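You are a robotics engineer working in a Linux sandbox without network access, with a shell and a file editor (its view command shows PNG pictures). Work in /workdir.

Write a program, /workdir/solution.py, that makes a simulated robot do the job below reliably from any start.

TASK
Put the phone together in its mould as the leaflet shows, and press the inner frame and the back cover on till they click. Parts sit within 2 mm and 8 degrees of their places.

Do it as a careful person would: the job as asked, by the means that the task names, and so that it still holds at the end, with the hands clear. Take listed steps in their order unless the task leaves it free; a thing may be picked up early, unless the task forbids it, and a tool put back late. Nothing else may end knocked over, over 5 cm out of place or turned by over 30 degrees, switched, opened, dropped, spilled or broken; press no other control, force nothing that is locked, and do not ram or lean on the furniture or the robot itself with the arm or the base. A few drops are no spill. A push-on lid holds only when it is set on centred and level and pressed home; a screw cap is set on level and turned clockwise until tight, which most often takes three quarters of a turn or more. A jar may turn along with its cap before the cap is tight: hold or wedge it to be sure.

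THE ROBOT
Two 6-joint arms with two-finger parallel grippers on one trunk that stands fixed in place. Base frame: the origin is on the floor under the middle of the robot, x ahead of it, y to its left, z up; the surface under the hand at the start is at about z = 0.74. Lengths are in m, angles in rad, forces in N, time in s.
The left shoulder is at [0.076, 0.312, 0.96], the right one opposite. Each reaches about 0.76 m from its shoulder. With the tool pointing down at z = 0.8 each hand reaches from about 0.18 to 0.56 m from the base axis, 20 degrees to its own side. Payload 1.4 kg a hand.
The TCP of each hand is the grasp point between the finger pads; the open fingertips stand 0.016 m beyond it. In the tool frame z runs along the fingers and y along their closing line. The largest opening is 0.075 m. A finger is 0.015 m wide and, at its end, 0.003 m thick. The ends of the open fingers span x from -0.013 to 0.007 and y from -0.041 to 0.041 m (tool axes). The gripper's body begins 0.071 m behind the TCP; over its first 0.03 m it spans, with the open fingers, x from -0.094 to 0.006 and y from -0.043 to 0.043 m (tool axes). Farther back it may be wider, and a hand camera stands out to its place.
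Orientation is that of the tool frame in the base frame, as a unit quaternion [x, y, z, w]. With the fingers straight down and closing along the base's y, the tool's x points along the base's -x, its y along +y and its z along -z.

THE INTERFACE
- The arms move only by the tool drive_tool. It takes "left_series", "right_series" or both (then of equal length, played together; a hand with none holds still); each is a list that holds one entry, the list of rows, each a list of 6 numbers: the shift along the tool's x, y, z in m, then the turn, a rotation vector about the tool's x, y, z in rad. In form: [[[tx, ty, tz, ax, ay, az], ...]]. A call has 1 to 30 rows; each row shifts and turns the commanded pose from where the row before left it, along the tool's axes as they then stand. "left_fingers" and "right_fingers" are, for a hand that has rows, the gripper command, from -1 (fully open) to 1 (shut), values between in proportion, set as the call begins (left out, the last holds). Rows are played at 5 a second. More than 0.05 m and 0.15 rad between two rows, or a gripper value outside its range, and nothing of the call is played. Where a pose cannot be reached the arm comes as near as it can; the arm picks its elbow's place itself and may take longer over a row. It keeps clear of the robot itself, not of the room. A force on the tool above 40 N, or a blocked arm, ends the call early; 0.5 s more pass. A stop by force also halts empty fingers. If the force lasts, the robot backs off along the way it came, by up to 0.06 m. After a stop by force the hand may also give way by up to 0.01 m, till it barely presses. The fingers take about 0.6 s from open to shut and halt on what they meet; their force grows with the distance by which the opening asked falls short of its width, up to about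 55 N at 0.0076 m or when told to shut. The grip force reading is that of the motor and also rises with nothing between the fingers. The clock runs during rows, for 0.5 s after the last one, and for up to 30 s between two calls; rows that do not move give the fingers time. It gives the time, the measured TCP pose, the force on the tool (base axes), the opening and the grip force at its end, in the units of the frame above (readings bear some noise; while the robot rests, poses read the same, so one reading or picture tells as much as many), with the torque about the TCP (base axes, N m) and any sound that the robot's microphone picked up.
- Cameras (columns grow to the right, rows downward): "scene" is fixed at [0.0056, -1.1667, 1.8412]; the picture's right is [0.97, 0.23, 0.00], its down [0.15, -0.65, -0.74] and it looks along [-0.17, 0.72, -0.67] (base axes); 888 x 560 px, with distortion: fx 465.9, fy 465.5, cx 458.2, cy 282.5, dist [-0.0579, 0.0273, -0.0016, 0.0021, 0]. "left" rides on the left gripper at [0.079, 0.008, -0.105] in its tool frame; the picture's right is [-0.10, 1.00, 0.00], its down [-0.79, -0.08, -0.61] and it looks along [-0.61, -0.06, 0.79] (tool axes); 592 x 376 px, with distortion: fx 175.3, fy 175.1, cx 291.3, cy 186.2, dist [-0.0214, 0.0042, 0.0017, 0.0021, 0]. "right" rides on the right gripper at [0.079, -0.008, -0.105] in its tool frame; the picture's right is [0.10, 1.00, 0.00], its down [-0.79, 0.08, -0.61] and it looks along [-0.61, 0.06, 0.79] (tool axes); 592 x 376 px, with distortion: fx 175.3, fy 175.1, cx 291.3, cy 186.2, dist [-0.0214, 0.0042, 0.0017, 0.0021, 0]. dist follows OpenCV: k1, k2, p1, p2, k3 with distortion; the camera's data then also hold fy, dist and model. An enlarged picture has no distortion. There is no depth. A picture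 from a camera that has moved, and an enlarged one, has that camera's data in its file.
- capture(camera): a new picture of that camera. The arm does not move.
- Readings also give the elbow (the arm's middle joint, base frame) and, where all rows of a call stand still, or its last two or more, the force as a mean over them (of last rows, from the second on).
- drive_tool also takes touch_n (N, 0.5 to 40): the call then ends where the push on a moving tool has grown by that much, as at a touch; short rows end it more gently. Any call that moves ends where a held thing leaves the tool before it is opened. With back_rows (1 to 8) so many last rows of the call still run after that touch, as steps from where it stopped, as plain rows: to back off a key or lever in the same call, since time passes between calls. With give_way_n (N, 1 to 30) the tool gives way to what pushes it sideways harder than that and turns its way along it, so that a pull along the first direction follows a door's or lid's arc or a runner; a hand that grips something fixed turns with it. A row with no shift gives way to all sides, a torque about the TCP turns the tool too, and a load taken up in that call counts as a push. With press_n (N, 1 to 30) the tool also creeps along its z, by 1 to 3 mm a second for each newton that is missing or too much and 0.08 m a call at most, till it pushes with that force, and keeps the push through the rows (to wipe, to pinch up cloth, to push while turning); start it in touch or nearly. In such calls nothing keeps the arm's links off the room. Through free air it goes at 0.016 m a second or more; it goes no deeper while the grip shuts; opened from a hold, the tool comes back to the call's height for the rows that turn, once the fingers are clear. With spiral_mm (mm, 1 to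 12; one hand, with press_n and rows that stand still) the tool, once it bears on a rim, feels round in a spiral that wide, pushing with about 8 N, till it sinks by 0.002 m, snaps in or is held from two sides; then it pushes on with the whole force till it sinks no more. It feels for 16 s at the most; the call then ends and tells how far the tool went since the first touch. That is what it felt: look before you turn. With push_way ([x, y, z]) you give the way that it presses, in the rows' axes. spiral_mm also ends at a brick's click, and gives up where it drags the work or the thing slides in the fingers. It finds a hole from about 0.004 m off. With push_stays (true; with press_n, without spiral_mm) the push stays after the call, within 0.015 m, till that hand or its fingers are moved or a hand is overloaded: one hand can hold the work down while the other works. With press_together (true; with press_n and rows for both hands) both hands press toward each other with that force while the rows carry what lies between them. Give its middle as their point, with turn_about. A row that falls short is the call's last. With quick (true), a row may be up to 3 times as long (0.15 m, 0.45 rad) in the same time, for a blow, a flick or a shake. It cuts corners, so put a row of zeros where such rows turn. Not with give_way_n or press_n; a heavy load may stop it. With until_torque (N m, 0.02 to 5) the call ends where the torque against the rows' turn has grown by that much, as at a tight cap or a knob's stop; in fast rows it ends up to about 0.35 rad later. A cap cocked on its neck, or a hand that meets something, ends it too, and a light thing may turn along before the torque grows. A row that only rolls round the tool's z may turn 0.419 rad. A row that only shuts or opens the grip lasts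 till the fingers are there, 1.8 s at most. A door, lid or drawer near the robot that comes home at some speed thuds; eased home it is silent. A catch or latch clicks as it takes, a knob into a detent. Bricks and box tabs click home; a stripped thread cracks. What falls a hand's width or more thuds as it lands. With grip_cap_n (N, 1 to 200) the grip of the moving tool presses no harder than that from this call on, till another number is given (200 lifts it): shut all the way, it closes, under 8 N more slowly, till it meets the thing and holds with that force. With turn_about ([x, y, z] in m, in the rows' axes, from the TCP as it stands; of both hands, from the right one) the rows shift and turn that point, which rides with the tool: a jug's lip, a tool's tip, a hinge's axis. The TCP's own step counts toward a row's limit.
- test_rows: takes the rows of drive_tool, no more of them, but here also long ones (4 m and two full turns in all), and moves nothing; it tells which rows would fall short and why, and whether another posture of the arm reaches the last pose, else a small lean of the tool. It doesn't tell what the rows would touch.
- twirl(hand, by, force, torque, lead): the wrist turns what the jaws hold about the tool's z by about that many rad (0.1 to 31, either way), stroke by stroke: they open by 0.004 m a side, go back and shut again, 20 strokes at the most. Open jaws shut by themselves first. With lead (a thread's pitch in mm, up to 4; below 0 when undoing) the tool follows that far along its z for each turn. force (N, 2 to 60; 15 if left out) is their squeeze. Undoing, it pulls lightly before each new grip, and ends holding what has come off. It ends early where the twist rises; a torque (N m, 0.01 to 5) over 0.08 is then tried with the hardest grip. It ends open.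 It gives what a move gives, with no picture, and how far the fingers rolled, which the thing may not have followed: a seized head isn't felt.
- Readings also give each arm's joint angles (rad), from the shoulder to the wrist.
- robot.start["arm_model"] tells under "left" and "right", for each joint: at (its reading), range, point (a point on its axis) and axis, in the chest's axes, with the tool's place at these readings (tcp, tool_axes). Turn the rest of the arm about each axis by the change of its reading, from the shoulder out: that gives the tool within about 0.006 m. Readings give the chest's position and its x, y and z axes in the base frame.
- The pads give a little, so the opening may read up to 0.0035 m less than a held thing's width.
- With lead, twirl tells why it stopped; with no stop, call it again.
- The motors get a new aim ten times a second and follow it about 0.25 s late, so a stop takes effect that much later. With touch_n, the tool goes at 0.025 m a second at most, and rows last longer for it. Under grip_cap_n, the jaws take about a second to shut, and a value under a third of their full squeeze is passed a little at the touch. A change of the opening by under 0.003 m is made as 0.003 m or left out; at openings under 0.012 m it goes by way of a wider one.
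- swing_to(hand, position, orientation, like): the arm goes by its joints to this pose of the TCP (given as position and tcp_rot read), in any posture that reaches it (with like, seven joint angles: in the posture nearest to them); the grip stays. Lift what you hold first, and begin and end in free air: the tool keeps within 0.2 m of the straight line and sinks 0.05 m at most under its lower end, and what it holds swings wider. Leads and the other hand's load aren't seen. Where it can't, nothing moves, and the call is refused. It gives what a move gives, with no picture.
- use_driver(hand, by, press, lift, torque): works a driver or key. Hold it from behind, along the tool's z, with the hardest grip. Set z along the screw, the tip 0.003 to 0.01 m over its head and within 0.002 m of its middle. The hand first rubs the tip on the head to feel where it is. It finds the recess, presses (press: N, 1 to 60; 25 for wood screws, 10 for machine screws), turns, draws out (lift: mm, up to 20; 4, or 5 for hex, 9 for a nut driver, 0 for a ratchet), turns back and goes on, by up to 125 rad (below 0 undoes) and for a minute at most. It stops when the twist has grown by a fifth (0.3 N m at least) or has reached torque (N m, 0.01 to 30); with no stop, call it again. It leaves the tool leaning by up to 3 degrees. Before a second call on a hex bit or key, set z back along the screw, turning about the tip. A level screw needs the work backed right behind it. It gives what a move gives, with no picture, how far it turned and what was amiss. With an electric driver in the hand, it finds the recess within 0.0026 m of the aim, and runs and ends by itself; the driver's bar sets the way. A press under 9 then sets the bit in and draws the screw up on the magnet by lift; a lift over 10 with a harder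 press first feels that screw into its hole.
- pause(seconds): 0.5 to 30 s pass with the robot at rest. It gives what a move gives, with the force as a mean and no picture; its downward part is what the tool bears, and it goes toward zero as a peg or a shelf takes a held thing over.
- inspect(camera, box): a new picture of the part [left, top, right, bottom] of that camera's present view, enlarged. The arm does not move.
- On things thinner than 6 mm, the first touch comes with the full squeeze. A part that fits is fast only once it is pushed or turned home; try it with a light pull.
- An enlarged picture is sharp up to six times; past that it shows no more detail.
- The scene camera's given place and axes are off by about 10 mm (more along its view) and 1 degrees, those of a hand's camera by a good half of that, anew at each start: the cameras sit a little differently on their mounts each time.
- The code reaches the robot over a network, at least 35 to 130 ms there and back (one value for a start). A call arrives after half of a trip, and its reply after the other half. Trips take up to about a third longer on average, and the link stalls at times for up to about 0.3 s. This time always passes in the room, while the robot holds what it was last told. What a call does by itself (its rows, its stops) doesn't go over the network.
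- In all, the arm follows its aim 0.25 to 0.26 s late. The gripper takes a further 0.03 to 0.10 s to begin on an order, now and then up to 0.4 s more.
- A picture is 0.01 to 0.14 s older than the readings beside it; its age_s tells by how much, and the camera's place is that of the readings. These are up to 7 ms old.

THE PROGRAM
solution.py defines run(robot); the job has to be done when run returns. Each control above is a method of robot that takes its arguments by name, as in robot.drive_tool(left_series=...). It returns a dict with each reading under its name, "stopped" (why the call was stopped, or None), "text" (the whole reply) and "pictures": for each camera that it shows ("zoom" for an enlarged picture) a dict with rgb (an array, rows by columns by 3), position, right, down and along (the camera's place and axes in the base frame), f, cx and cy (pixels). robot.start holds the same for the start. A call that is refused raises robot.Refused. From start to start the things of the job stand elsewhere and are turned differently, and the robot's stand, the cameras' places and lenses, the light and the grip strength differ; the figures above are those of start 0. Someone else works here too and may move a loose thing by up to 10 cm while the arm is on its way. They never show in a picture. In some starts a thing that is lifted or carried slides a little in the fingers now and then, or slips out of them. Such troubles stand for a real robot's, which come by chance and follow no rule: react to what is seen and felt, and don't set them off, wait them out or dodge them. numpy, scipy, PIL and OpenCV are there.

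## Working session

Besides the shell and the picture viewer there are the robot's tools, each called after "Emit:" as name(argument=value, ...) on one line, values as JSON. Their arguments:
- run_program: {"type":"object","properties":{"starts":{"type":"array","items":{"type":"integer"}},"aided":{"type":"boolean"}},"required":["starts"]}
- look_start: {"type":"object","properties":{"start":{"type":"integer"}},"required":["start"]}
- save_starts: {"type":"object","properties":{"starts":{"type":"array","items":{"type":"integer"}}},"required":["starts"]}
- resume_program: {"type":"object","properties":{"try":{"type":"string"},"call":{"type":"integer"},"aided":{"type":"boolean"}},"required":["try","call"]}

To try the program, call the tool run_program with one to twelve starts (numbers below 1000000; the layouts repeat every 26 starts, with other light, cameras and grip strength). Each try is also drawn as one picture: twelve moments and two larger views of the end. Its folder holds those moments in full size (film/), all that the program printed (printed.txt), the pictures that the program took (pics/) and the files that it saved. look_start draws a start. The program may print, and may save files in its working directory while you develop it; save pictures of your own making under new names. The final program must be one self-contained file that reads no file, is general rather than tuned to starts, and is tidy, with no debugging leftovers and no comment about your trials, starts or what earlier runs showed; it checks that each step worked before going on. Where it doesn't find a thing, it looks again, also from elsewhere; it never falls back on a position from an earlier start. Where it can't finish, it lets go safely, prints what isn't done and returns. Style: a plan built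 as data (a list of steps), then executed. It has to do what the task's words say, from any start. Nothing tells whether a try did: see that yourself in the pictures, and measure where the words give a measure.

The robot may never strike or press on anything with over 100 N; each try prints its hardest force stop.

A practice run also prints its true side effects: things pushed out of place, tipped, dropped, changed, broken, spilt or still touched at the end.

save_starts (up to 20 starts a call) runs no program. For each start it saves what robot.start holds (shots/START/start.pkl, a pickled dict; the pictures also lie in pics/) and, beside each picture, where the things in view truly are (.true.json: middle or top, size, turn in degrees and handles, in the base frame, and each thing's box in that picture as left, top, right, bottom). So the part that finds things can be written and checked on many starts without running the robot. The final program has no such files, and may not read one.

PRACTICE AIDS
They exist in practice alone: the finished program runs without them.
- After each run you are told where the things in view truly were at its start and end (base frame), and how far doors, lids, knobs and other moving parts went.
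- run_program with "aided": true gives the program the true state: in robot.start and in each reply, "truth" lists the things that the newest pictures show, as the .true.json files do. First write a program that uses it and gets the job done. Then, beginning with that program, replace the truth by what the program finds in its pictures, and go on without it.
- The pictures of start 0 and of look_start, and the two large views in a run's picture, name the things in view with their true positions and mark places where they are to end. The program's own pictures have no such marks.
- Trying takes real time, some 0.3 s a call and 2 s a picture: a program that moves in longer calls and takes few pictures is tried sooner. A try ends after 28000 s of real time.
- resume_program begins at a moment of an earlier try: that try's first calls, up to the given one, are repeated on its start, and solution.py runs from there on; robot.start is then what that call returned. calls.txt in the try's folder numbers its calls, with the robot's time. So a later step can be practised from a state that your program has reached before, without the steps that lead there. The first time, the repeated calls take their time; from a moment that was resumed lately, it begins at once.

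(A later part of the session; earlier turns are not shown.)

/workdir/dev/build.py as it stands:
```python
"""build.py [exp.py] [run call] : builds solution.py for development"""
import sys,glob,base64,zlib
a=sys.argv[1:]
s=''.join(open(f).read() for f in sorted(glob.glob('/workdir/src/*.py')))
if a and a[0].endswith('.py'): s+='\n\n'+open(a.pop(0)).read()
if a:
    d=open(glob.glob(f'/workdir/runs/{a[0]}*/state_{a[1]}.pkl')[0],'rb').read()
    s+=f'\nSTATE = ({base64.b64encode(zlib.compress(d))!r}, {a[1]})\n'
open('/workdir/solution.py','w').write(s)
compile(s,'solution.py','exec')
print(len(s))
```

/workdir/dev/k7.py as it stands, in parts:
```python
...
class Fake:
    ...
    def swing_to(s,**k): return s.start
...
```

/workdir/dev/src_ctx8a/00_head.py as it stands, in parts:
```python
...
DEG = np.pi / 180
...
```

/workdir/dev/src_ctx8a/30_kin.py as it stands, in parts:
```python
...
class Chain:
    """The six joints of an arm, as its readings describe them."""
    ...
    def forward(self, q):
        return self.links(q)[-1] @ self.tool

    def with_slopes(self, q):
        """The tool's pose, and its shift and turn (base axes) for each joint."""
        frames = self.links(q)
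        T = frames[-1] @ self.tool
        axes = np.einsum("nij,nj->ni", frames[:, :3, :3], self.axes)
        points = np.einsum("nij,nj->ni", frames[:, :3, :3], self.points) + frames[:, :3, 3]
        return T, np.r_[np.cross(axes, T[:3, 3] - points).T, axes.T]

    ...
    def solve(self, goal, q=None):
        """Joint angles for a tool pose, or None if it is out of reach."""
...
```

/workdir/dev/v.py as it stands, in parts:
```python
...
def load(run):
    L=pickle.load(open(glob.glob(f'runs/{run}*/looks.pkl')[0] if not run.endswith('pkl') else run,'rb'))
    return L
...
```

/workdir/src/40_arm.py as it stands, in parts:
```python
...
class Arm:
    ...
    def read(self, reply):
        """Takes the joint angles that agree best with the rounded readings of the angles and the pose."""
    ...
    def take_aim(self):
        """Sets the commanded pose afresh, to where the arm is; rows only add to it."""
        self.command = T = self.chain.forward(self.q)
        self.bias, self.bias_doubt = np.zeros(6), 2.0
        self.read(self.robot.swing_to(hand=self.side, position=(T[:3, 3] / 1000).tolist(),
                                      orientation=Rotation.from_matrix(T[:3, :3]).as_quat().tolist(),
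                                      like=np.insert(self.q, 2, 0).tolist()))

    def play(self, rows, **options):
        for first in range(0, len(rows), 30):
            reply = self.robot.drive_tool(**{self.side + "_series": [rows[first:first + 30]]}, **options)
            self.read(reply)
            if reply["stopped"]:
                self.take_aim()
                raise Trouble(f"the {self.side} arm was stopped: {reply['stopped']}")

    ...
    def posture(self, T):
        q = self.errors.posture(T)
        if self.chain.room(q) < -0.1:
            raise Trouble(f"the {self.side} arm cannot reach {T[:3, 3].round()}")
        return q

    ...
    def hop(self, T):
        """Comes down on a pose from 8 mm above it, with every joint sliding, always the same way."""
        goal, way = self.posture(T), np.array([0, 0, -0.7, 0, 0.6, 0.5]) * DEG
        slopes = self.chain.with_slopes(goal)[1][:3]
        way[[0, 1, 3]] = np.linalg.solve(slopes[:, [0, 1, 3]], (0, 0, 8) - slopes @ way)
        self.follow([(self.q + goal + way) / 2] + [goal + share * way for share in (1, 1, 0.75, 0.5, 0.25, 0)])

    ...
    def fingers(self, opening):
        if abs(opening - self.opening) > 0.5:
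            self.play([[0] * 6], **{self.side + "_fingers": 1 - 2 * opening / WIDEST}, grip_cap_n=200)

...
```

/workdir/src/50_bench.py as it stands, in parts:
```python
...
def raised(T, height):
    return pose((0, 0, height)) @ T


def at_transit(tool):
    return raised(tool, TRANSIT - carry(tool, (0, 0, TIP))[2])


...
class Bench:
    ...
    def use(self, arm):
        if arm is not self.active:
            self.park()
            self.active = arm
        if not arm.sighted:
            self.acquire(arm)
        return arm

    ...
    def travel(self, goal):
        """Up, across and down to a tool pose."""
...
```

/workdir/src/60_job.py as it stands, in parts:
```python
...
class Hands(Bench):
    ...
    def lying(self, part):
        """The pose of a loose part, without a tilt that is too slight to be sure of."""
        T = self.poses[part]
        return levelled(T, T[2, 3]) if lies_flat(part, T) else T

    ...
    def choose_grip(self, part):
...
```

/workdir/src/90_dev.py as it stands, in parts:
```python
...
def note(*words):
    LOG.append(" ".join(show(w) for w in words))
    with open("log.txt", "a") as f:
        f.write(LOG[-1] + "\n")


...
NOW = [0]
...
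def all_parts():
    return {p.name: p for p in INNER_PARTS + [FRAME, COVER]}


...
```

```bash
cd /workdir; cat runs/031*/log.txt
```

```text
keys (stopped text time_s left_position left_tcp_rot left_force left_moment left_grip_width left_gripper_force left_joint angles left_elbow right_position right_tcp_rot right_force right_moment right_grip_width right_gripper_force right_joint angles right_elbow left joints allow a turn about the tool's z of chest position chest axes truth pictures arm_model)
inspect [[ 0.  -0.1 -0.1 -0.1 -0.1 -0.1 -0.1 -0.1 -0.1 -0.1 -0.1 -0.1 -0.1 -0.1 -0.1 -0.1 -0.1 -0.1 -0.1 -0.1 -0.1 -0.1 -0.1 -0.1 -0.1]
 [ 0.   0.   0.   0.   0.   0.   0.   0.   0.   0.   0.   0.   0.   0.   0.   0.   0.   0.   0.   0.   0.   0.   0.   0.   0. ]
 [-0.1 -0.1 -0.1 -0.1 -0.1 -0.1 -0.1 -0.1 -0.1 -0.1 -0.1 -0.1 -0.1 -0.1 -0.1 -0.1 -0.1 -0.1 -0.1 -0.1 -0.1 -0.1 -0.1 -0.1 -0.1]]
pause 394.00 [ 0.    0.    0.11  0.   -0.11  0.  ] [574.8 198.3 768. ] [5.2, -0.7, -0.2]
pause 395.10 [ 0.    0.    0.11  0.   -0.11  0.  ] [574.8 198.4 768. ] [5.4, -0.2, -1.2]
pause 396.20 [ 0.    0.    0.11  0.   -0.11  0.  ] [574.7 198.4 768. ] [5.1, -0.2, -0.5]
pause 397.40 [ 0.    0.    0.11  0.   -0.11  0.  ] [574.7 198.4 768. ] [5.0, -0.4, -0.5]
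pause 398.40 [ 0.    0.    0.11  0.   -0.11  0.  ] [574.7 198.4 768. ] [4.1, -1.2, -0.6]
pause 399.60 [ 0.    0.    0.11  0.   -0.11  0.  ] [574.7 198.4 768. ] [4.7, -0.9, 0.1]
zero 400.40 [ 0.    0.    0.11  0.   -0.11  0.  ] [574.7 198.4 768. ] [3.8, -1.2, -0.5]
zero 401.20 [ 0.    0.    0.11  0.   -0.11  0.  ] [574.7 198.4 768. ] [4.6, -1.1, -0.3]
zero 402.00 [ 0.    0.    0.11  0.   -0.11  0.  ] [574.6 198.4 768. ] [3.7, -0.8, -0.3]
zero 402.80 [ 0.    0.    0.11  0.   -0.11  0.  ] [574.6 198.4 768. ] [4.2, -1.4, -1.3]
zero 403.60 [ 0.    0.    0.11  0.   -0.11  0.  ] [574.6 198.4 768. ] [5.0, -0.9, -0.5]
zero 404.40 [ 0.    0.    0.11  0.   -0.11  0.  ] [574.6 198.4 768. ] [4.5, -1.1, -0.8]
zero3 405.60 [ 0.    0.    0.11  0.   -0.11  0.  ] [574.6 198.4 768. ] [4.5, -1.0, 0.0]
zero3 406.80 [ 0.    0.    0.11  0.   -0.11  0.  ] [574.6 198.4 768. ] [3.3, -1.0, 0.2]
zero3 408.00 [ 0.    0.    0.23  0.   -0.11  0.  ] [574.5 198.5 768. ] [4.2, -0.7, -0.1]
zero3 409.20 [ 0.    0.    0.23  0.   -0.11  0.  ] [574.5 198.5 768. ] [4.9, -1.3, -0.3]
zero3 410.40 [ 0.   -0.11  0.23  0.   -0.11  0.  ] [574.5 198.5 768. ] [3.2, -0.9, -0.3]
zero3 411.70 [ 0.   -0.11  0.23  0.   -0.11  0.  ] [574.5 198.5 768. ] [3.5, -0.5, -0.8]
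pause 412.80 [ 0.   -0.11  0.23  0.   -0.11  0.  ] [574.5 198.5 768. ] [4.3, 0.3, -0.4]
pause 413.90 [ 0.   -0.11  0.23  0.   -0.11  0.  ] [574.5 198.5 768. ] [3.6, -1.0, -0.2]
pause 415.00 [ 0.   -0.11  0.23  0.   -0.11  0.  ] [574.5 198.5 768. ] [3.8, -0.9, 0.2]
pause 416.10 [ 0.   -0.11  0.23  0.   -0.11  0.  ] [574.5 198.5 768. ] [3.7, -0.7, 0.2]
pause 417.20 [ 0.   -0.11  0.23  0.   -0.11  0.  ] [574.5 198.5 768. ] [3.4, -1.0, -0.2]
pause 418.30 [ 0.   -0.11  0.23  0.   -0.11  0.  ] [574.5 198.4 768.3] [3.8, -0.7, -0.2]
inspect [[-0.4 -0.4 -0.4 -0.4 -0.4 -0.4 -0.4 -0.4 -0.4 -0.4 -0.4 -0.4 -0.4 -0.4 -0.4]
 [ 0.2  0.2  0.2  0.2  0.2  0.2  0.2  0.2  0.2  0.2  0.2  0.2  0.2  0.2  0.2]
 [-0.1 -0.1 -0.1 -0.1 -0.1 -0.1 -0.1 -0.1 -0.1 -0.1 -0.1 -0.1 -0.1 -0.1 -0.1]]
END calls 65 cpu 0.94
```

```bash
cd /workdir; cat > dev/hp2.py <<'EOF'
from common import *
st=pickle.load(open(glob.glob('shots/*/start.pkl')[0],'rb'))
for s in ('left','right'):
    c=Chain(st,s);print(s,(c.low/DEG).round(),(c.high/DEG).round())
rows=[]
for f in sorted(glob.glob('runs/029*/hops.pkl')):
    H=pickle.load(open(f,'rb'));G=[]
    for h in H:
        if G and G[-1][-1][1]==h[1] and np.abs(G[-1][-1][3]-h[3]).max()<2.5*DEG and h[0]-G[-1][-1][0]<5: G[-1].append(h)
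        else: G.append([h])
    for g in G:
        if len(g)>=7:
            E=np.array([(h[2]-h[3])/DEG for h in g[1:]]);B=np.array([h[4]/DEG for h in g[:-1]])
            R=E-B;R=R-R.mean(0)
            rows.append((E[:,2].std(),f.split('/')[1][-3:],g[0][0],g[0][1][0],len(g),(g[0][3]/DEG).round(),E.std(0).round(2),np.corrcoef(E[:,2],E[:,3])[0,1].round(1),(g[-1][4]/DEG).round(1)))
for r in sorted(rows,key=lambda r:r[0]): print(*r[1:])
EOF
python3 dev/hp2.py
```

```text
left [-148.  -88.    2.  -88.    2. -118.] [173. 118. 175.  88. 178. 118.]
right [-148.  -88.    2.  -88.    2. -118.] [173. 118. 175.  88. 178. 118.]
122 879 l 12 [22. 40. 98. 18. 99. 23.] [0.11 0.11 0.09 0.18 0.13 0.12] -0.5 [-0.2 -0.3 -0.6  1.5 -1.1 -0. ]
113 60 r 10 [30. 59. 62. 50. 94. 28.] [0.07 0.08 0.13 0.22 0.11 0.1 ] -0.5 [ 0.  -0.3  0.3 -0.3 -0.1 -0. ]
124 282 r 8 [18. 44. 95. 21. 98. 21.] [0.08 0.09 0.15 0.15 0.12 0.12] -0.9 [-0.1 -0.1  0.  -0.2 -0.2  0. ]
113 451 l 7 [ 20.  42.  96.  39.  80. -65.] [0.07 0.13 0.15 0.1  0.08 0.11] -0.8 [-0.1 -0.3  0.2 -0.3  0.1  0. ]
107 50 l 21 [-4. 45. 89. 45. 89. 42.] [0.09 0.08 0.16 0.17 0.09 0.13] -0.4 [-0.  -0.2  0.1 -0.2 -0.2 -0.3]
116 97 l 8 [ -7.  40.  99.  45.  92. -54.] [0.08 0.14 0.16 0.14 0.11 0.04] -0.8 [-0.1 -0.3  0.1 -0.3 -0.3 -0.1]
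119 214 r 10 [18. 44. 92. 24. 97. 21.] [0.1  0.11 0.17 0.21 0.16 0.14] -0.8 [-0.1 -0.5  0.9 -1.  -0.2  0.1]
119 269 r 9 [ 23.  37. 104.  35.  82. -60.] [0.1  0.12 0.17 0.15 0.09 0.11] -0.7 [-0.1 -0.4  0.8 -1.  -0.4  0.1]
122 267 l 9 [ 27.  45.  89.  19. 102.  27.] [0.08 0.12 0.17 0.14 0.11 0.08] -0.8 [-0.2 -0.1 -0.1  0.3 -1.  -0.2]
124 345 r 7 [ 35.  62.  55.  59.  83. -51.] [0.09 0.06 0.18 0.17 0.1  0.09] -1.0 [-0.1 -0.1  0.1 -0.3 -0.4 -0.1]
122 687 l 7 [ 3. 51. 79. 42. 91.  5.] [0.07 0.19 0.18 0.26 0.06 0.1 ] -0.7 [-0.3  0.2 -0.4  1.  -0.5 -0. ]
124 541 l 9 [ 31.  68.  47.  33. 111.  29.] [0.05 0.26 0.18 0.09 0.17 0.09] -0.7 [-0.  -0.2  0.2 -0.3 -0.1 -0.2]
108 58 r 11 [27. 44. 91. 46. 88. 25.] [0.08 0.09 0.18 0.16 0.11 0.13] -0.6 [ 0.  -0.1 -0.1 -0.1  0.1 -0. ]
119 543 l 8 [ 34.  44.  92.  15. 104.  29.] [0.05 0.12 0.18 0.25 0.13 0.18] -0.7 [ 0.1 -0.2 -0.2 -0.  -0.1  0. ]
124 854 r 7 [15. 65. 54. 34. 97. 15.] [0.05 0.11 0.18 0.14 0.08 0.02] -0.9 [-0.1  0.2  0.1 -0.3 -0.1 -0. ]
104 410 r 8 [ 42.  60.  58.  55.  83. -46.] [0.09 0.08 0.18 0.2  0.14 0.12] -0.8 [ 0.2 -0.2 -0.8  0.1 -0.8  0.1]
104 439 l 9 [10. 47. 87. 44. 90. 10.] [0.09 0.16 0.18 0.15 0.12 0.07] -0.6 [ 0.  -0.4  0.4 -0.6 -0.1 -0.1]
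116 49 l 10 [-2. 47. 86. 48. 93. 40.] [0.08 0.12 0.18 0.13 0.07 0.11] -0.7 [-0.1 -0.3  0.1 -0.3 -0.2 -0. ]
107 669 l 7 [ -0.  40.  96.  43.  90. -45.] [0.06 0.11 0.18 0.28 0.1  0.1 ] -0.9 [ 0.  -0.3 -0.3  0.6 -0.4 -0.4]
107 601 l 8 [ -2.  39. 100.  40.  90. -46.] [0.08 0.12 0.19 0.16 0.13 0.17] -0.7 [ 0.1 -0.4 -0.1  0.4 -0.2 -0.3]
104 58 l 14 [33. 53. 72. 49. 94. 33.] [0.1  0.1  0.19 0.14 0.15 0.07] -0.4 [-0.1 -0.1  0.1 -0.4 -0.1 -0.2]
108 338 l 10 [40. 55. 69. 54. 93. 40.] [0.09 0.12 0.19 0.15 0.09 0.08] -0.8 [ 0.   0.1 -0.1 -0.1 -0.  -0.2]
122 651 l 12 [ 28.  53.  73.  43.  74. -58.] [0.08 0.11 0.2  0.34 0.15 0.19] -0.6 [-0.2 -0.  -0.5  0.9 -0.8  0.1]
124 514 l 7 [ 32.  51.  75.  46.  86. -59.] [0.05 0.13 0.2  0.22 0.12 0.1 ] -1.0 [-0.  -0.1  0.1 -0.1 -0.1 -0. ]
108 184 r 8 [ 22.  38. 102.  40.  88. 110.] [0.07 0.09 0.2  0.25 0.1  0.05] -0.9 [ 0.1 -0.2 -0.1 -0.   0.2 -0. ]
124 461 l 12 [27. 55. 69. 46. 97. 26.] [0.08 0.17 0.2  0.21 0.08 0.07] -0.9 [ 0.  -0.   0.1 -0.2 -0.1 -0. ]
116 260 l 10 [ 21.  65.  53.  58.  87. -31.] [0.05 0.21 0.2  0.15 0.1  0.09] -0.9 [-0.  -0.2  0.  -0.  -0.3  0. ]
116 140 l 8 [  1.  49.  81.  47.  85. -47.] [0.07 0.1  0.2  0.18 0.08 0.09] -0.8 [-0.1 -0.3  0.2 -0.3 -0.3 -0.2]
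119 435 l 21 [25. 56. 67. 48. 91. 24.] [0.09 0.17 0.21 0.23 0.14 0.11] -0.6 [-0.1  0.1 -0.2  0.2 -0.3  0. ]
108 409 l 8 [ 46.  51.  76.  50.  83. -44.] [0.07 0.1  0.21 0.14 0.1  0.15] -0.9 [ 0.   0.1 -0.2  0.1  0.  -0.2]
124 802 r 21 [15. 65. 54. 33. 97. 16.] [0.06 0.1  0.22 0.27 0.15 0.13] -0.8 [-0.1  0.2  0.2 -0.5 -0.2 -0.1]
107 112 l 21 [ -8.  37. 104.  39.  90. -52.] [0.11 0.13 0.23 0.22 0.11 0.12] -0.7 [-0.2 -0.4  0.4 -0.7 -0.4 -0.7]
108 252 r 9 [ 34.  37. 104.  40.  89. -58.] [0.1  0.1  0.23 0.16 0.1  0.12] -0.9 [ 0.1 -0.3  0.1 -0.1  0.2 -0.1]
107 555 l 11 [ -8.  27. 119.  27.  83. -52.] [0.12 0.14 0.23 0.15 0.16 0.16] -0.9 [ 0.1 -0.5  0.   0.4 -0.1 -0.3]
122 749 l 15 [ 18.  43.  90.  41.  82. -68.] [0.11 0.12 0.23 0.16 0.14 0.17] -0.6 [-0.3 -0.2 -0.4  1.1 -0.9 -0.2]
107 398 l 7 [-30.  33. 113.  33.  90.  15.] [0.1  0.21 0.23 0.12 0.07 0.09] -0.9 [-0.1 -0.3 -0.   0.2 -0.2 -0.3]
122 138 l 21 [ 21.  55.  70.  53.  91. -67.] [0.11 0.14 0.24 0.25 0.11 0.13] -0.7 [-0.1 -0.1 -0.3  0.3 -0.7 -0.4]
107 169 l 12 [  1.  48.  83.  44.  86. -43.] [0.08 0.11 0.25 0.25 0.11 0.12] -0.8 [ 0.1 -0.6  0.8 -0.9 -0.2 -0.5]
104 463 l 8 [20. 49. 82. 48. 90. 20.] [0.09 0.24 0.25 0.21 0.1  0.13] -0.9 [-0.1 -0.5  0.7 -0.9 -0.1 -0.2]
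124 750 r 21 [14. 68. 49. 39. 96. 16.] [0.07 0.13 0.25 0.28 0.1  0.11] -0.8 [-0.1  0.4  0.1 -0.4 -0.5 -0.3]
124 1059 r 9 [16. 65. 55. 33. 98. 17.] [0.06 0.11 0.26 0.23 0.06 0.14] -0.9 [ 0.   0.4 -0.4  0.3  0.1  0.1]
116 205 l 7 [ 11.  67.  48.  53.  81. -37.] [0.06 0.14 0.26 0.29 0.07 0.08] -1.0 [-0.  -0.1  0.1 -0.  -0.4 -0.1]
122 51 l 16 [26. 52. 74. 41. 95. 28.] [0.1  0.13 0.26 0.24 0.13 0.13] -0.8 [-0.   0.1 -0.3  0.1 -0.2  0.1]
116 302 l 11 [ 16.  64.  55.  51.  84. -29.] [0.06 0.15 0.26 0.25 0.11 0.12] -0.9 [-0.  -0.2  0.1 -0.1 -0.3  0.1]
124 385 r 12 [ 31.  62.  54.  57.  78. -55.] [0.06 0.14 0.27 0.19 0.11 0.1 ] -0.9 [-0.1 -0.3  0.3 -0.3 -0.5 -0.1]
113 418 l 11 [30. 58. 63. 47. 96. 28.] [0.07 0.2  0.28 0.27 0.15 0.15] -0.9 [-0.   0.  -0.1 -0.   0.   0.2]
113 332 r 14 [ 23.  51.  78.  48.  90. 112.] [0.11 0.19 0.28 0.21 0.11 0.11] -0.8 [-0.1 -0.2  0.3 -0.7 -0.4 -0.3]
113 554 r 13 [ 39.  48.  84.  18. 110.  34.] [0.11 0.16 0.29 0.31 0.17 0.11] -0.8 [ 0.2 -0.5  0.7 -1.2  0.1 -0.1]
107 352 l 11 [ 16.  62.  58.  49.  84. -26.] [0.07 0.16 0.29 0.19 0.15 0.07] -0.7 [ 0.1 -0.5  0.2  0.1 -0.3 -0.1]
104 761 r 11 [ 22.  61.  58.  54.  80. -61.] [0.08 0.23 0.3  0.24 0.09 0.15] -0.8 [ 0.2 -0.  -0.6  0.1 -1.1 -0. ]
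113 242 r 11 [ 24.  58.  63.  56.  90. 113.] [0.05 0.19 0.31 0.19 0.08 0.08] -0.8 [-0.1 -0.2  0.3 -0.5 -0.2 -0.1]
119 293 r 11 [ 35.  61.  57.  57.  83. -51.] [0.06 0.19 0.31 0.27 0.06 0.12] -0.8 [-0.1 -0.8  1.4 -1.3 -0.4  0.1]
122 850 l 14 [18. 64. 54. 37. 98. 22.] [0.11 0.22 0.32 0.23 0.14 0.08] -0.8 [-0.2  0.4 -1.1  1.5 -1.1  0.1]
122 1025 r 19 [ 26.  68.  50.  29. 105.  22.] [0.07 0.15 0.33 0.26 0.13 0.11] -0.7 [-0.   0.4 -0.  -0.2 -0.1 -0.1]
122 209 l 11 [ 26.  58.  63.  49.  74. -60.] [0.07 0.13 0.33 0.28 0.14 0.13] -0.9 [-0.1 -0.1 -0.   0.2 -0.6 -0.3]
113 471 l 7 [ 34.  61.  57.  57.  81. -59.] [0.09 0.2  0.34 0.35 0.11 0.12] -0.8 [ 0.1 -0.1  0.2 -0.3  0.1 -0. ]
124 994 r 7 [15. 65. 55. 33. 98. 17.] [0.04 0.15 0.34 0.31 0.09 0.07] -1.0 [ 0.   0.3 -0.4  0.2 -0.1 -0. ]
104 359 r 13 [ 44.  59.  61.  54.  86. -43.] [0.11 0.17 0.34 0.22 0.11 0.1 ] -0.9 [ 0.2 -0.2 -0.4 -0.1 -0.6  0.1]
122 1098 r 16 [ 26.  68.  49.  30. 105.  21.] [0.07 0.15 0.35 0.31 0.16 0.07] -0.8 [-0.1  0.3 -0.2 -0.  -0.3 -0.2]
104 266 r 9 [ 41.  61.  56.  47. 101.  42.] [0.06 0.13 0.35 0.19 0.1  0.1 ] -0.8 [ 0.3  0.1 -1.1  0.3 -0.5  0.3]
113 1028 r 15 [10. 64. 53. 37. 93.  6.] [0.09 0.17 0.36 0.38 0.18 0.11] -0.6 [ 0.2 -0.3  0.7 -0.7  0.4 -0.1]
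113 195 r 12 [ 22.  57.  66.  55.  90. 111.] [0.11 0.15 0.36 0.27 0.13 0.12] -0.9 [-0.   0.  -0.  -0.3 -0.1 -0.1]
104 177 r 19 [ 39.  62.  55.  52.  78. -47.] [0.08 0.17 0.37 0.22 0.12 0.15] -0.8 [ 0.3  0.1 -1.   0.4 -0.4  0.2]
107 202 l 20 [ 11.  65.  52.  50.  81. -35.] [0.09 0.24 0.38 0.29 0.1  0.08] -0.9 [ 0.  -0.6  0.3 -0.1 -0.4 -0.4]
108 103 l 9 [39. 58. 64. 57. 92. 36.] [0.04 0.21 0.38 0.22 0.13 0.13] -0.9 [-0.   0.  -0.2  0.1  0.  -0. ]
119 162 r 29 [ 29.  64.  52.  53.  72. -56.] [0.08 0.16 0.38 0.27 0.13 0.12] -0.8 [-0.  -0.7  1.3 -1.1 -0.2  0.3]
124 925 r 9 [15. 68. 47. 40. 97. 17.] [0.06 0.13 0.39 0.39 0.1  0.12] -0.9 [ 0.   0.4 -0.4  0.1  0.  -0. ]
122 1240 r 10 [ 26.  69.  47.  33. 108.  27.] [0.1  0.19 0.39 0.53 0.2  0.08] -0.5 [-0.   0.   0.7 -0.4 -0.1 -0.1]
108 501 l 7 [ 46.  59.  60.  53.  79. -42.] [0.04 0.25 0.39 0.27 0.15 0.12] -0.9 [ 0.1  0.  -0.2  0.2  0.1 -0.2]
122 238 l 12 [ 43.  65.  51.  40. 106.  39.] [0.05 0.16 0.4  0.36 0.11 0.08] -0.8 [-0.1 -0.5  0.3  0.  -0.9 -0. ]
113 991 r 10 [10. 64. 54. 36. 93.  6.] [0.1  0.23 0.4  0.38 0.2  0.09] -0.7 [ 0.2 -0.3  0.6 -0.7  0.4  0. ]
119 59 r 21 [35. 61. 57. 50. 98. 36.] [0.08 0.16 0.41 0.34 0.12 0.13] -0.9 [-0.1  0.  -0.1 -0.2 -0.2  0.2]
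113 893 r 10 [10. 64. 54. 36. 94.  7.] [0.08 0.16 0.42 0.3  0.18 0.1 ] -0.7 [ 0.1 -0.4  0.9 -0.9  0.2 -0.1]
119 779 r 11 [15. 67. 50. 37. 96. 14.] [0.09 0.21 0.42 0.39 0.16 0.11] -0.5 [ 0.   0.2  0.3 -0.5  0.1 -0.2]
122 620 l 16 [ 43.  65.  50.  49.  78. -39.] [0.07 0.17 0.43 0.24 0.16 0.1 ] -0.9 [-0.1 -0.3 -0.2  0.7 -1.   0. ]
119 237 r 10 [ 34.  62.  55.  45. 102.  36.] [0.14 0.17 0.43 0.39 0.08 0.11] -0.8 [ 0.  -0.6  1.1 -1.  -0.1  0.2]
122 1131 r 7 [ 26.  69.  48.  30. 105.  21.] [0.07 0.21 0.43 0.22 0.08 0.09] -0.9 [-0.1  0.3 -0.  -0.  -0.3 -0.1]
124 888 r 10 [15. 68. 48. 40. 97. 17.] [0.05 0.18 0.45 0.44 0.16 0.08] -1.0 [ 0.   0.1  0.1 -0.3 -0.   0.1]
113 823 r 9 [10. 64. 55. 36. 94.  7.] [0.08 0.24 0.46 0.38 0.19 0.13] -0.9 [ 0.1 -0.6  1.1 -1.1  0.2 -0.2]
122 181 l 13 [ 35.  64.  52.  50.  77. -45.] [0.09 0.19 0.47 0.32 0.1  0.14] -0.9 [-0.2 -0.3  0.3  0.  -0.7 -0.2]
124 654 l 10 [ 4. 72. 39. 64. 93. 95.] [0.07 0.24 0.47 0.38 0.09 0.09] -0.9 [-0.  -0.2 -0.6  0.1  0.  -0.2]
119 339 r 32 [ 33.  64.  52.  58.  81. -54.] [0.08 0.21 0.47 0.41 0.13 0.11] -0.9 [-0.3 -1.5  1.5 -1.5 -0.9 -0.1]
107 690 l 11 [ -3.  68.  47.  53.  77. -46.] [0.08 0.25 0.48 0.42 0.13 0.1 ] -1.0 [ 0.2  0.3 -0.9  0.9 -0.4 -0.1]
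122 1165 r 12 [ 26.  69.  48.  30. 104.  21.] [0.08 0.23 0.49 0.37 0.18 0.12] -0.8 [-0.1  0.3 -0.2 -0.  -0.4 -0.3]
122 1059 r 10 [ 26.  68.  49.  30. 105.  22.] [0.09 0.19 0.49 0.38 0.15 0.1 ] -0.9 [-0.1  0.2 -0.1 -0.1 -0.1 -0.1]
122 592 l 15 [ 43.  65.  50.  49.  78. -38.] [0.11 0.14 0.49 0.38 0.17 0.13] -0.9 [-0.2 -0.7  0.3  0.3 -1.1 -0.1]
124 255 r 7 [ 29.  66.  47.  58.  72. -57.] [0.05 0.26 0.5  0.37 0.18 0.1 ] -1.0 [-0.1 -0.2  0.1 -0.2 -0.1  0. ]
122 1207 r 20 [ 26.  69.  47.  33. 109.  28.] [0.07 0.27 0.51 0.63 0.17 0.14] -0.5 [-0.1  0.4  0.5  0.  -0.3 -0.4]
124 674 l 7 [ 5. 70. 43. 62. 93. 97.] [0.06 0.13 0.52 0.32 0.07 0.15] -0.9 [ 0.  -0.2  0.1 -0.3 -0.  -0.3]
113 522 r 17 [ 31.  72.  41.  35. 105.  23.] [0.09 0.33 0.55 0.38 0.18 0.12] -0.9 [ 0.1 -1.   1.5 -1.4 -0.2 -0.2]
119 512 l 16 [ 28.  70.  45.  35. 104.  27.] [0.1  0.21 0.64 0.46 0.16 0.11] -0.9 [-0.   0.1 -0.7  0.4 -0.2  0.1]
122 1279 r 8 [ 26.  69.  47.  33. 108.  27.] [0.07 0.26 0.64 0.42 0.23 0.14] -0.8 [ 0.  -0.2  0.7 -0.7  0.2 -0.2]
122 547 l 10 [ 49.  65.  50.  56.  84. -43.] [0.09 0.24 0.71 0.37 0.16 0.15] -0.9 [-0.1 -1.1  1.  -0.2 -1.2 -0.5]
113 678 l 8 [ 8. 76. 31. 70. 88. 98.] [0.08 0.57 0.72 0.48 0.14 0.11] -0.9 [-0.  -0.3  0.3 -0.2 -0.  -0.1]
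104 719 r 12 [ 21.  66.  49.  57.  74. -66.] [0.06 0.34 0.75 0.51 0.12 0.09] -0.9 [ 0.2  0.2 -0.7  0.1 -1.  -0. ]
119 605 l 17 [ 2. 73. 38. 66. 87. 93.] [0.09 0.24 0.88 0.51 0.14 0.12] -0.9 [-0.   0.2 -0.8  0.5 -0.3 -0.1]
122 929 l 13 [-3. 71. 41. 64. 90. 89.] [0.09 0.22 0.9  0.52 0.11 0.12] -0.9 [-0.1  0.2 -0.8  0.3 -0.1 -0.1]
104 523 l 33 [ 19.  71.  40.  69.  89. 112.] [0.08 0.37 1.03 0.62 0.11 0.12] -1.0 [-0.  -0.2  0.2 -0.4 -0.1 -0.3]
113 612 l 11 [ 8. 77. 29. 70. 88. 96.] [0.06 0.63 1.42 0.91 0.11 0.18] -1.0 [ 0.  -0.5  0.6 -0.6  0.1  0.1]
```

```bash
cd /workdir; cat > exp/rest.py <<'EOF'
def plain_run(robot):
    side = "left"
    def q(r):
        return np.array(r[side + "_joint angles"])[Chain.JOINTS] / DEG
    last = [robot.start]
    def do(name, rows, **k):
        r = robot.drive_tool(left_series=[rows], **k)
        note(name, "dt", r["time_s"] - last[0]["time_s"], "dq", str((q(r) - q(last[0])).round(2)), "dp", str((1000 * np.subtract(r["left_position"], last[0]["left_position"])).round(1)), r["left_grip_width"] * 1000)
        last[0] = r
    Z = [0] * 6
    do("up", [[0, 0, -0.004, 0, 0, 0]] * 3)
    do("zero", [Z])
    for k in range(5):
        do("shut6", [Z], left_fingers=1, grip_cap_n=6)
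        do("shut25", [Z], left_fingers=1, grip_cap_n=25)
        do("open", [Z], left_fingers=0.3, grip_cap_n=200)
    for k in range(4):
        do("shut6 x5", [Z] * 5, left_fingers=1, grip_cap_n=6)
        do("open x5", [Z] * 5, left_fingers=0.3, grip_cap_n=200)
    for k in range(4):
        do("to 15", [Z], left_fingers=0.6)
        do("to 26", [Z], left_fingers=0.3)
    for k in range(6):
        do("zero x10", [Z] * 10)
    for k in range(8):
        do("tiny", [[0, 0, 0.0001, 0, 0, 0], [0, 0, -0.0001, 0, 0, 0]])
    for k in range(8):
        do("tiny y", [[0, 0.0005, 0, 0, 0, 0], [0, -0.0005, 0, 0, 0, 0]])
EOF
python3 dev/build.py exp/rest.py
```

```text
89397
```

Emit:
resume_program(try="029_start107", call=229, aided=true)

```text
start 107: the program ran to its end; ended at 472 s after 55 calls; force stops 0; side effects: none; picture: runs/032_start107/film.png
truly, at the start (base frame, m): green logic board middle [0.497, 0.193, 0.752], turned -42.0 degrees; yellow charging board middle [0.292, 0.398, 0.752], turned -49.0 degrees; large rear camera middle [0.532, 0.243, 0.753], turned -39.0 degrees; small rear camera middle [0.575, 0.2, 0.753], turned -47.0 degrees; earpiece middle [0.518, 0.136, 0.752], turned -49.0 degrees; loudspeaker middle [0.25, 0.441, 0.752], turned -39.0 degrees; vibration motor middle [0.334, 0.441, 0.752], turned -47.0 degrees; slim battery middle [0.506, 0.414, 0.752], turned -42.0 degrees; dark blue inner frame middle [0.4, 0.517, 0.752], turned -45.0 degrees; orange back cover middle [0.609, 0.308, 0.752], turned -45.0 degrees; stripped phone chassis middle [0.43, 0.338, 0.755], turned -45.0 degrees; aluminium phone mould middle [0.43, 0.338, 0.753], turned -45.0 degrees; blue parts mat middle [0.444, 0.352, 0.745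], turned -45.0 degrees
truly, at the end (base frame, m): green logic board middle [0.454, 0.299, 0.757], turned -45.0 degrees; yellow charging board middle [0.4, 0.391, 0.758], turned -45.0 degrees; large rear camera middle [0.49, 0.308, 0.758], turned -45.0 degrees; small rear camera middle [0.573, 0.198, 0.753], turned -45.0 degrees; tiny selfie camera middle [0.547, 0.165, 0.752], turned -42.0 degrees; earpiece middle [0.518, 0.136, 0.752], turned -49.0 degrees; loudspeaker middle [0.25, 0.441, 0.752], turned -39.0 degrees; slim battery middle [0.506, 0.414, 0.752], turned -42.0 degrees; dark blue inner frame middle [0.4, 0.517, 0.752], turned -45.0 degrees; orange back cover middle [0.609, 0.308, 0.752], turned -45.0 degrees; stripped phone chassis middle [0.43, 0.338, 0.755], turned -45.0 degrees; aluminium phone mould middle [0.43, 0.338, 0.753], turned -45.0 degrees; blue parts mat middle [0.444, 0.352, 0.745], turned -45.0 degrees; phone leaflet middle [0.71, 0.491, 0.873], turned -52.0 degrees
```

```bash
cd /workdir; cat runs/032*/log.txt
```

```text
up dt 1.20 dq [-0.11 -0.97  0.92  0.17 -0.11  0.  ] dp [-1.9  1.1  4.2] 31.40
zero dt 0.80 dq [0. 0. 0. 0. 0. 0.] dp [-0.1  0.  -0.1] 31.40
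shut6 dt 2.50 dq [-0.11  0.   -0.11  0.8   0.   -0.29] dp [-2.4  1.6  1. ] 0.00
shut25 dt 0.80 dq [0. 0. 0. 0. 0. 0.] dp [0. 0. 0.] 0.00
open dt 1.80 dq [0.11 0.   0.   0.   0.11 0.11] dp [-0.4 -1.3 -0.6] 26.00
shut6 dt 2.30 dq [0. 0. 0. 0. 0. 0.] dp [0.  0.2 0. ] 0.00
shut25 dt 0.80 dq [ 0.    0.    0.    0.    0.   -0.11] dp [0. 0. 0.] 0.00
open dt 1.00 dq [0.   0.   0.   0.   0.   0.11] dp [ 0.  -0.2  0. ] 26.00
shut6 dt 2.20 dq [0. 0. 0. 0. 0. 0.] dp [0.  0.3 0. ] 0.00
shut25 dt 0.80 dq [0. 0. 0. 0. 0. 0.] dp [0. 0. 0.] 0.00
open dt 1.00 dq [0. 0. 0. 0. 0. 0.] dp [ 0.  -0.3  0. ] 26.00
shut6 dt 2.00 dq [ 0.    0.    0.    0.    0.   -0.11] dp [0.  0.1 0. ] 0.00
shut25 dt 0.80 dq [0. 0. 0. 0. 0. 0.] dp [0. 0. 0.] 0.00
open dt 1.00 dq [0. 0. 0. 0. 0. 0.] dp [0.  0.1 0. ] 26.00
shut6 dt 2.20 dq [0.   0.   0.   0.   0.   0.11] dp [-0.1  0.  -0.1] 0.00
shut25 dt 0.90 dq [ 0.    0.    0.    0.    0.   -0.11] dp [0.1 0.1 0.1] 0.00
open dt 1.00 dq [0. 0. 0. 0. 0. 0.] dp [ 0.  -0.2  0. ] 26.00
shut6 x5 dt 3.00 dq [0.   0.   0.   0.   0.   0.11] dp [0.  0.2 0.1] 0.00
open x5 dt 1.80 dq [0. 0. 0. 0. 0. 0.] dp [ 0.  -0.2 -0.1] 26.00
shut6 x5 dt 3.00 dq [0. 0. 0. 0. 0. 0.] dp [0.  0.3 0. ] 0.00
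open x5 dt 1.80 dq [0. 0. 0. 0. 0. 0.] dp [ 0.  -0.2  0. ] 26.00
shut6 x5 dt 3.00 dq [ 0.    0.    0.    0.    0.   -0.11] dp [0.  0.3 0. ] 0.00
open x5 dt 1.80 dq [0.   0.   0.   0.   0.   0.11] dp [ 0.  -0.2  0. ] 26.00
shut6 x5 dt 3.00 dq [ 0.    0.    0.    0.    0.   -0.11] dp [ 0.  -0.1  0. ] 0.00
open x5 dt 1.90 dq [0. 0. 0. 0. 0. 0.] dp [-0.1 -0.1  0. ] 26.00
to 15 dt 0.80 dq [0. 0. 0. 0. 0. 0.] dp [0.1 0.4 0.1] 15.00
to 26 dt 0.80 dq [0.   0.   0.   0.   0.   0.11] dp [-0.1 -0.3 -0.1] 26.00
to 15 dt 1.00 dq [0. 0. 0. 0. 0. 0.] dp [ 0.  -0.1  0. ] 15.00
to 26 dt 0.80 dq [ 0.    0.    0.    0.    0.   -0.11] dp [0.1 0.4 0.1] 26.00
to 15 dt 1.00 dq [0.   0.   0.   0.   0.   0.11] dp [-0.1 -0.2 -0.1] 15.00
to 26 dt 1.00 dq [0. 0. 0. 0. 0. 0.] dp [ 0.  -0.2  0. ] 26.00
to 15 dt 1.00 dq [0. 0. 0. 0. 0. 0.] dp [ 0.  -0.1  0. ] 15.00
to 26 dt 1.10 dq [ 0.    0.    0.    0.    0.   -0.11] dp [0.1 0.2 0.1] 26.00
zero x10 dt 2.60 dq [0. 0. 0. 0. 0. 0.] dp [-0.1  0.  -0.1] 26.00
zero x10 dt 2.60 dq [0. 0. 0. 0. 0. 0.] dp [0. 0. 0.] 26.00
zero x10 dt 2.60 dq [0. 0. 0. 0. 0. 0.] dp [0. 0. 0.] 26.00
zero x10 dt 2.60 dq [0. 0. 0. 0. 0. 0.] dp [0.  0.1 0. ] 26.00
zero x10 dt 2.60 dq [0. 0. 0. 0. 0. 0.] dp [-0.1  0.   0. ] 26.00
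zero x10 dt 2.60 dq [0. 0. 0. 0. 0. 0.] dp [ 0.   0.  -0.1] 26.00
tiny dt 1.00 dq [-0.11  0.    0.    0.   -0.11  0.  ] dp [0.6 1.2 0.8] 26.00
tiny dt 1.00 dq [0. 0. 0. 0. 0. 0.] dp [0. 0. 0.] 26.00
tiny dt 1.10 dq [ 0.   -0.11  0.    0.    0.    0.  ] dp [0.1 0.  0.1] 26.00
tiny dt 1.00 dq [0. 0. 0. 0. 0. 0.] dp [ 0.  -0.1  0.2] 26.00
tiny dt 1.00 dq [0. 0. 0. 0. 0. 0.] dp [0.  0.1 0. ] 26.00
tiny dt 1.00 dq [0.   0.   0.11 0.   0.   0.  ] dp [-0.1  0.  -0.1] 26.00
tiny dt 1.00 dq [0. 0. 0. 0. 0. 0.] dp [0.1 0.  0.1] 26.00
tiny dt 1.00 dq [ 0.    0.   -0.11  0.    0.    0.  ] dp [0.1 0.  0.1] 26.00
tiny y dt 1.10 dq [0. 0. 0. 0. 0. 0.] dp [0.1 0.3 0.1] 26.00
tiny y dt 1.00 dq [-0.11  0.    0.    0.    0.    0.  ] dp [ 0.1 -0.1  0.1] 26.00
tiny y dt 1.00 dq [0.11 0.   0.   0.   0.   0.  ] dp [ 0.  -0.2  0.2] 26.00
tiny y dt 1.00 dq [0. 0. 0. 0. 0. 0.] dp [0. 0. 0.] 26.00
tiny y dt 1.00 dq [0. 0. 0. 0. 0. 0.] dp [ 0.  -0.1  0. ] 26.00
tiny y dt 1.00 dq [0. 0. 0. 0. 0. 0.] dp [0.  0.  0.1] 26.00
tiny y dt 1.00 dq [-0.11  0.    0.    0.    0.    0.  ] dp [0.1 0.4 0.1] 26.00
tiny y dt 1.00 dq [0.11 0.   0.   0.   0.   0.  ] dp [ 0.  -0.3 -0.1] 26.00
END calls 55 cpu 0.38
```

```bash
cd /workdir; ls runs/029_start107/state*; cat > exp/rest.py <<'EOF'
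def EXPERIMENT(self):
    part = all_parts()["small camera"]
    grip = self.choose_grip(part)
    arm = self.use(grip.arm)
    T = raised(self.lying(part) @ grip.tool, 16)
    self.travel(at_transit(T))
    arm.fingers(25)
    Z = [0] * 6
    def do(name, rows, **k):
        q, tip = arm.q, arm.tip
        arm.play(rows, **k)
        return "| %s %s %s" % (name, (arm.q - q).__truediv__(DEG).round(1)[1:4], (arm.tip - tip).round(1))
    for k in range(24):
        arm.hop(T)
        s = "err %s bias %s " % (((arm.q - arm.posture(T)) / DEG).round(1)[1:4], (arm.bias / DEG).round(1)[1:4])
        if k % 3 == 0:
            s += do("shut6", [Z], left_fingers=1, grip_cap_n=6) + do("open", [Z], left_fingers=0.3, grip_cap_n=200)
        elif k % 3 == 1:
            s += do("to 15", [Z], left_fingers=0.6) + do("open", [Z], left_fingers=0.3)
        else:
            s += do("zero", [Z] * 5) + do("zero", [Z] * 5)
        note(s)
EOF
grep STATE runs/029_start107/log.txt | head -5
```

```text
runs/029_start107/state_148.pkl
runs/029_start107/state_196.pkl
runs/029_start107/state_28.pkl
runs/029_start107/state_295.pkl
runs/029_start107/state_308.pkl
runs/029_start107/state_346.pkl
runs/029_start107/state_392.pkl
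runs/029_start107/state_469.pkl
runs/029_start107/state_481.pkl
runs/029_start107/state_533.pkl
runs/029_start107/state_577.pkl
runs/029_start107/state_620.pkl
runs/029_start107/state_625.pkl
runs/029_start107/state_631.pkl
runs/029_start107/state_664.pkl
runs/029_start107/state_684.pkl
runs/029_start107/state_726.pkl
runs/029_start107/state_90.pkl
STATE logic board 28
STATE charging board 90
STATE large camera 148
STATE small camera 196
STATE earpiece 295
```

```bash
cd /workdir; python3 dev/build.py exp/rest.py 029_start107 196
```

```text
138737
```

Emit:
resume_program(try="029_start107", call=196, aided=true)

```text
start 107: the program ran to its end; ended at 468 s after 74 calls; force stops 0; side effects: none; picture: runs/033_start107/film.png
truly, at the start (base frame, m): green logic board middle [0.497, 0.193, 0.752], turned -42.0 degrees; yellow charging board middle [0.292, 0.398, 0.752], turned -49.0 degrees; large rear camera middle [0.532, 0.243, 0.753], turned -39.0 degrees; small rear camera middle [0.575, 0.2, 0.753], turned -47.0 degrees; earpiece middle [0.518, 0.136, 0.752], turned -49.0 degrees; loudspeaker middle [0.25, 0.441, 0.752], turned -39.0 degrees; vibration motor middle [0.334, 0.441, 0.752], turned -47.0 degrees; slim battery middle [0.506, 0.414, 0.752], turned -42.0 degrees; dark blue inner frame middle [0.4, 0.517, 0.752], turned -45.0 degrees; orange back cover middle [0.609, 0.308, 0.752], turned -45.0 degrees; stripped phone chassis middle [0.43, 0.338, 0.755], turned -45.0 degrees; aluminium phone mould middle [0.43, 0.338, 0.753], turned -45.0 degrees; blue parts mat middle [0.444, 0.352, 0.745], turned -45.0 degrees
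truly, at the end (base frame, m): green logic board middle [0.454, 0.299, 0.757], turned -45.0 degrees; yellow charging board middle [0.4, 0.391, 0.758], turned -45.0 degrees; large rear camera middle [0.49, 0.308, 0.758], turned -45.0 degrees; loudspeaker middle [0.25, 0.441, 0.752], turned -39.0 degrees; vibration motor middle [0.334, 0.441, 0.752], turned -47.0 degrees; slim battery middle [0.506, 0.414, 0.752], turned -42.0 degrees; dark blue inner frame middle [0.4, 0.517, 0.752], turned -45.0 degrees; orange back cover middle [0.609, 0.308, 0.752], turned -45.0 degrees; stripped phone chassis middle [0.43, 0.338, 0.755], turned -45.0 degrees; aluminium phone mould middle [0.43, 0.338, 0.753], turned -45.0 degrees; blue parts mat middle [0.444, 0.352, 0.745], turned -45.0 degrees; phone leaflet middle [0.71, 0.491, 0.873], turned -52.0 degrees
```

```bash
cd /workdir; cat runs/033*/log.txt
```

```text
PICK small camera left spot [0.00 0.00 0.62 0.00 0.00 0.00] roll/pitch [  0. -15.] elbows (0.92 1.69) cost 8.57 cpu 1.56 c 196
err [-0.  -0.3  0.3] bias [-0.9  1.5 -1. ] | shut6 [-0.  -0.  -0.1] [0.3 1.  0.4]| open [0. 0. 0.] [0. 0. 0.]
err [ 0.3 -0.8  0.7] bias [-1.   1.5 -1.2] | to 15 [ 0.   0.  -0.1] [-0.3  0.4 -0.2]| open [-0. -0. -0.] [ 0.3 -0.1  0.1]
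err [ 0.3  0.1 -0.1] bias [-1.1  1.5 -1.1] | zero [ 0.   0.  -0.1] [-0.3  0.5 -0.2]| zero [ 0. -0. -0.] [0.  0.1 0. ]
err [ 0.3 -0.5  0.3] bias [-1.1  1.5 -1.2] | shut6 [-0.1  0.9 -0.7] [-1.5 -0.2 -3.5]| open [ 0. -0.  0.] [ 0.1 -0.   0. ]
err [ 0.2 -0.2  0.1] bias [-1.2  1.5 -1.2] | to 15 [ 0.   0.4 -0.4] [-0.2 -0.7 -2. ]| open [-0.   0.1 -0.1] [ 0.3 -0.6 -0.3]
err [ 0.1 -0.1 -0. ] bias [-1.2  1.5 -1.2] | zero [ 0.  0. -0.] [-0.  -0.  -0.2]| zero [-0.  0.  0.] [-0.  -0.1 -0. ]
err [-0.1  0.1 -0.2] bias [-1.2  1.5 -1.2] | shut6 [-0.   0.1 -0. ] [-0.  -0.4 -0.4]| open [ 0. -0. -0.] [-0.2  0.3  0. ]
err [-0.2 -0.  -0. ] bias [-1.2  1.5 -1.2] | to 15 [-0.  -0.2 -0. ] [0.8 1.5 1.5]| open [ 0. -0.  0.] [ 0.3 -0.1  0.2]
err [ 0.1 -0.4  0.4] bias [-1.2  1.5 -1.2] | zero [ 0. -0. -0.] [ 0.   0.1 -0.2]| zero [ 0. -0. -0.] [ 0.1 -0.   0. ]
err [-0.1  0.1 -0. ] bias [-1.1  1.5 -1.2] | shut6 [-0.  -0.1 -0.1] [1.4 0.1 0.7]| open [ 0. -0. -0.] [ 0.3 -0.2  0. ]
err [ 0.3 -0.  -0.2] bias [-1.2  1.5 -1.2] | to 15 [-0.  0. -0.] [-0.3  0.3  0.1]| open [ 0.1 -0.1  0. ] [ 0.2 -0.1 -0.3]
err [ 0.2 -0.2 -0. ] bias [-1.2  1.5 -1.2] | zero [ 0. -0. -0.] [ 0.   0.  -0.1]| zero [-0. -0.  0.] [0.  0.  0.1]
err [ 0.2 -0.6  0.4] bias [-1.3  1.5 -1.3] | shut6 [ 0.   0.6 -0.6] [-0.3 -0.1 -2.6]| open [0. 0. 0.] [ 0.2 -0.6 -0.3]
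err [-0.  -0.4  0.1] bias [-1.2  1.5 -1.3] | to 15 [0.  0.1 0. ] [-0.2 -0.4 -0.4]| open [0. 0. 0.] [-0.2 -0.3 -0.2]
err [-0.  -0.3  0.1] bias [-1.2  1.5 -1.3] | zero [ 0. -0.  0.] [-0.3  0.5 -0. ]| zero [-0. -0.  0.] [0.  0.  0.1]
err [-0.1 -0.7  0.5] bias [-1.2  1.5 -1.4] | shut6 [ 0.   0.  -0.2] [ 0.7  0.2 -0.1]| open [ 0. -0. -0.] [ 0.   0.  -0.2]
err [ 0.4 -0.6 -0.1] bias [-1.3  1.5 -1.4] | to 15 [-0.  -0.2  0.3] [-0.2 -0.2  0.7]| open [0. 0. 0.] [-0.1  0.  -0. ]
err [ 0.1 -0.5  0.4] bias [-1.3  1.5 -1.4] | zero [-0.   0.  -0.1] [ 0.8 -0.8  0.1]| zero [-0. -0. -0.] [0.1 0.1 0.1]
err [ 0.  -1.   0.3] bias [-1.3  1.5 -1.5] | shut6 [0.1 0.  0. ] [ 0.5 -1.3 -0.6]| open [-0.  0. -0.] [-0.1  0.2  0.3]
err [ 0.4 -1.3  0.5] bias [-1.4  1.5 -1.5] | to 15 [ 0.  -0.3 -0.1] [1.4 1.1 1.2]| open [-0.  0. -0.] [ 0.1 -0.3 -0.1]
err [-0.1 -0.4 -0. ] bias [-1.4  1.5 -1.5] | zero [ 0. -0. -0.] [ 0.2 -0.1  0. ]| zero [-0. -0. -0.] [0.1 0.1 0.1]
err [-0.2 -0.3 -0. ] bias [-1.3  1.5 -1.5] | shut6 [ 0.   0.1 -0.6] [ 1.7  1.1 -0.5]| open [0. 0. 0.] [-0.2  0.1 -0. ]
err [ 0.6 -1.   0.4] bias [-1.4  1.5 -1.5] | to 15 [ 0.  -0.1  0. ] [ 0.3 -0.1  0.1]| open [-0. -0.  0.] [ 0.1 -0.1  0.1]
err [-0.  -0.3 -0.1] bias [-1.4  1.5 -1.5] | zero [-0. -0.  0.] [0.1 0.1 0.3]| zero [ 0. -0.  0.] [0.1 0.1 0.1]
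END calls 270 cpu 2.43
```

```bash
cd /workdir; cat > exp/rest.py <<'EOF'
def EXPERIMENT(self):
    part = all_parts()["small camera"]
    grip = self.choose_grip(part)
    arm = self.use(grip.arm)
    T = raised(self.lying(part) @ grip.tool, 16)
    self.travel(at_transit(T))
    arm.fingers(25)
    Z = [0] * 6
    def do(name, rows, **k):
        q, tip = arm.q, arm.tip
        arm.play(rows, **k)
        return "| %s %s %s" % (name, (arm.q - q).__truediv__(DEG).round(1)[1:4], (arm.tip - tip).round(1))
    def swing(q):
        arm.command = S = arm.chain.forward(q)
        arm.read(arm.robot.swing_to(hand=arm.side, position=(S[:3, 3] / 1000).tolist(), orientation=Rotation.from_matrix(S[:3, :3]).as_quat().tolist(), like=np.insert(q, 2, 0).tolist()))
    arm.take_aim()
    for k in range(14):
        arm.hop(T)
        s = "err %s bias %s " % (((arm.q - arm.posture(T)) / DEG).round(1)[1:4], (arm.bias / DEG).round(1)[1:4])
        s += do("dummy", [Z], left_fingers=1 - 50 / 75, grip_cap_n=200)
        s += do("shut6", [Z], left_fingers=1, grip_cap_n=6) + do("open", [Z], left_fingers=1 - 50 / 75, grip_cap_n=200)
        note(s)
    goal, way = arm.posture(T), np.array([0, 0, -0.7, 0, 0.6, 0.5]) * DEG
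    slopes = arm.chain.with_slopes(goal)[1][:3]
    way[[0, 1, 3]] = np.linalg.solve(slopes[:, [0, 1, 3]], (0, 0, 8) - slopes @ way)
    note("way", str(way / DEG))
    for k in range(14):
        t = NOW[0]
        lead = np.sign(way) * arm.SLACK
        swing(goal + way + lead)
        s = "up %s " % ((arm.q - goal - way) / DEG).round(1)
        swing(goal - lead)
        s += "down %s " % ((arm.q - goal) / DEG).round(1)
        swing(goal)
        s += "rest %s t %.1f" % (((arm.q - goal) / DEG).round(1), NOW[0] - t)
        if k % 2:
            s += do("shut6", [Z], left_fingers=1, grip_cap_n=6) + do("open", [Z], left_fingers=1 - 50 / 75, grip_cap_n=200)
        note(s)
EOF
python3 dev/build.py exp/rest.py 029_start107 196
```

```text
139632
```

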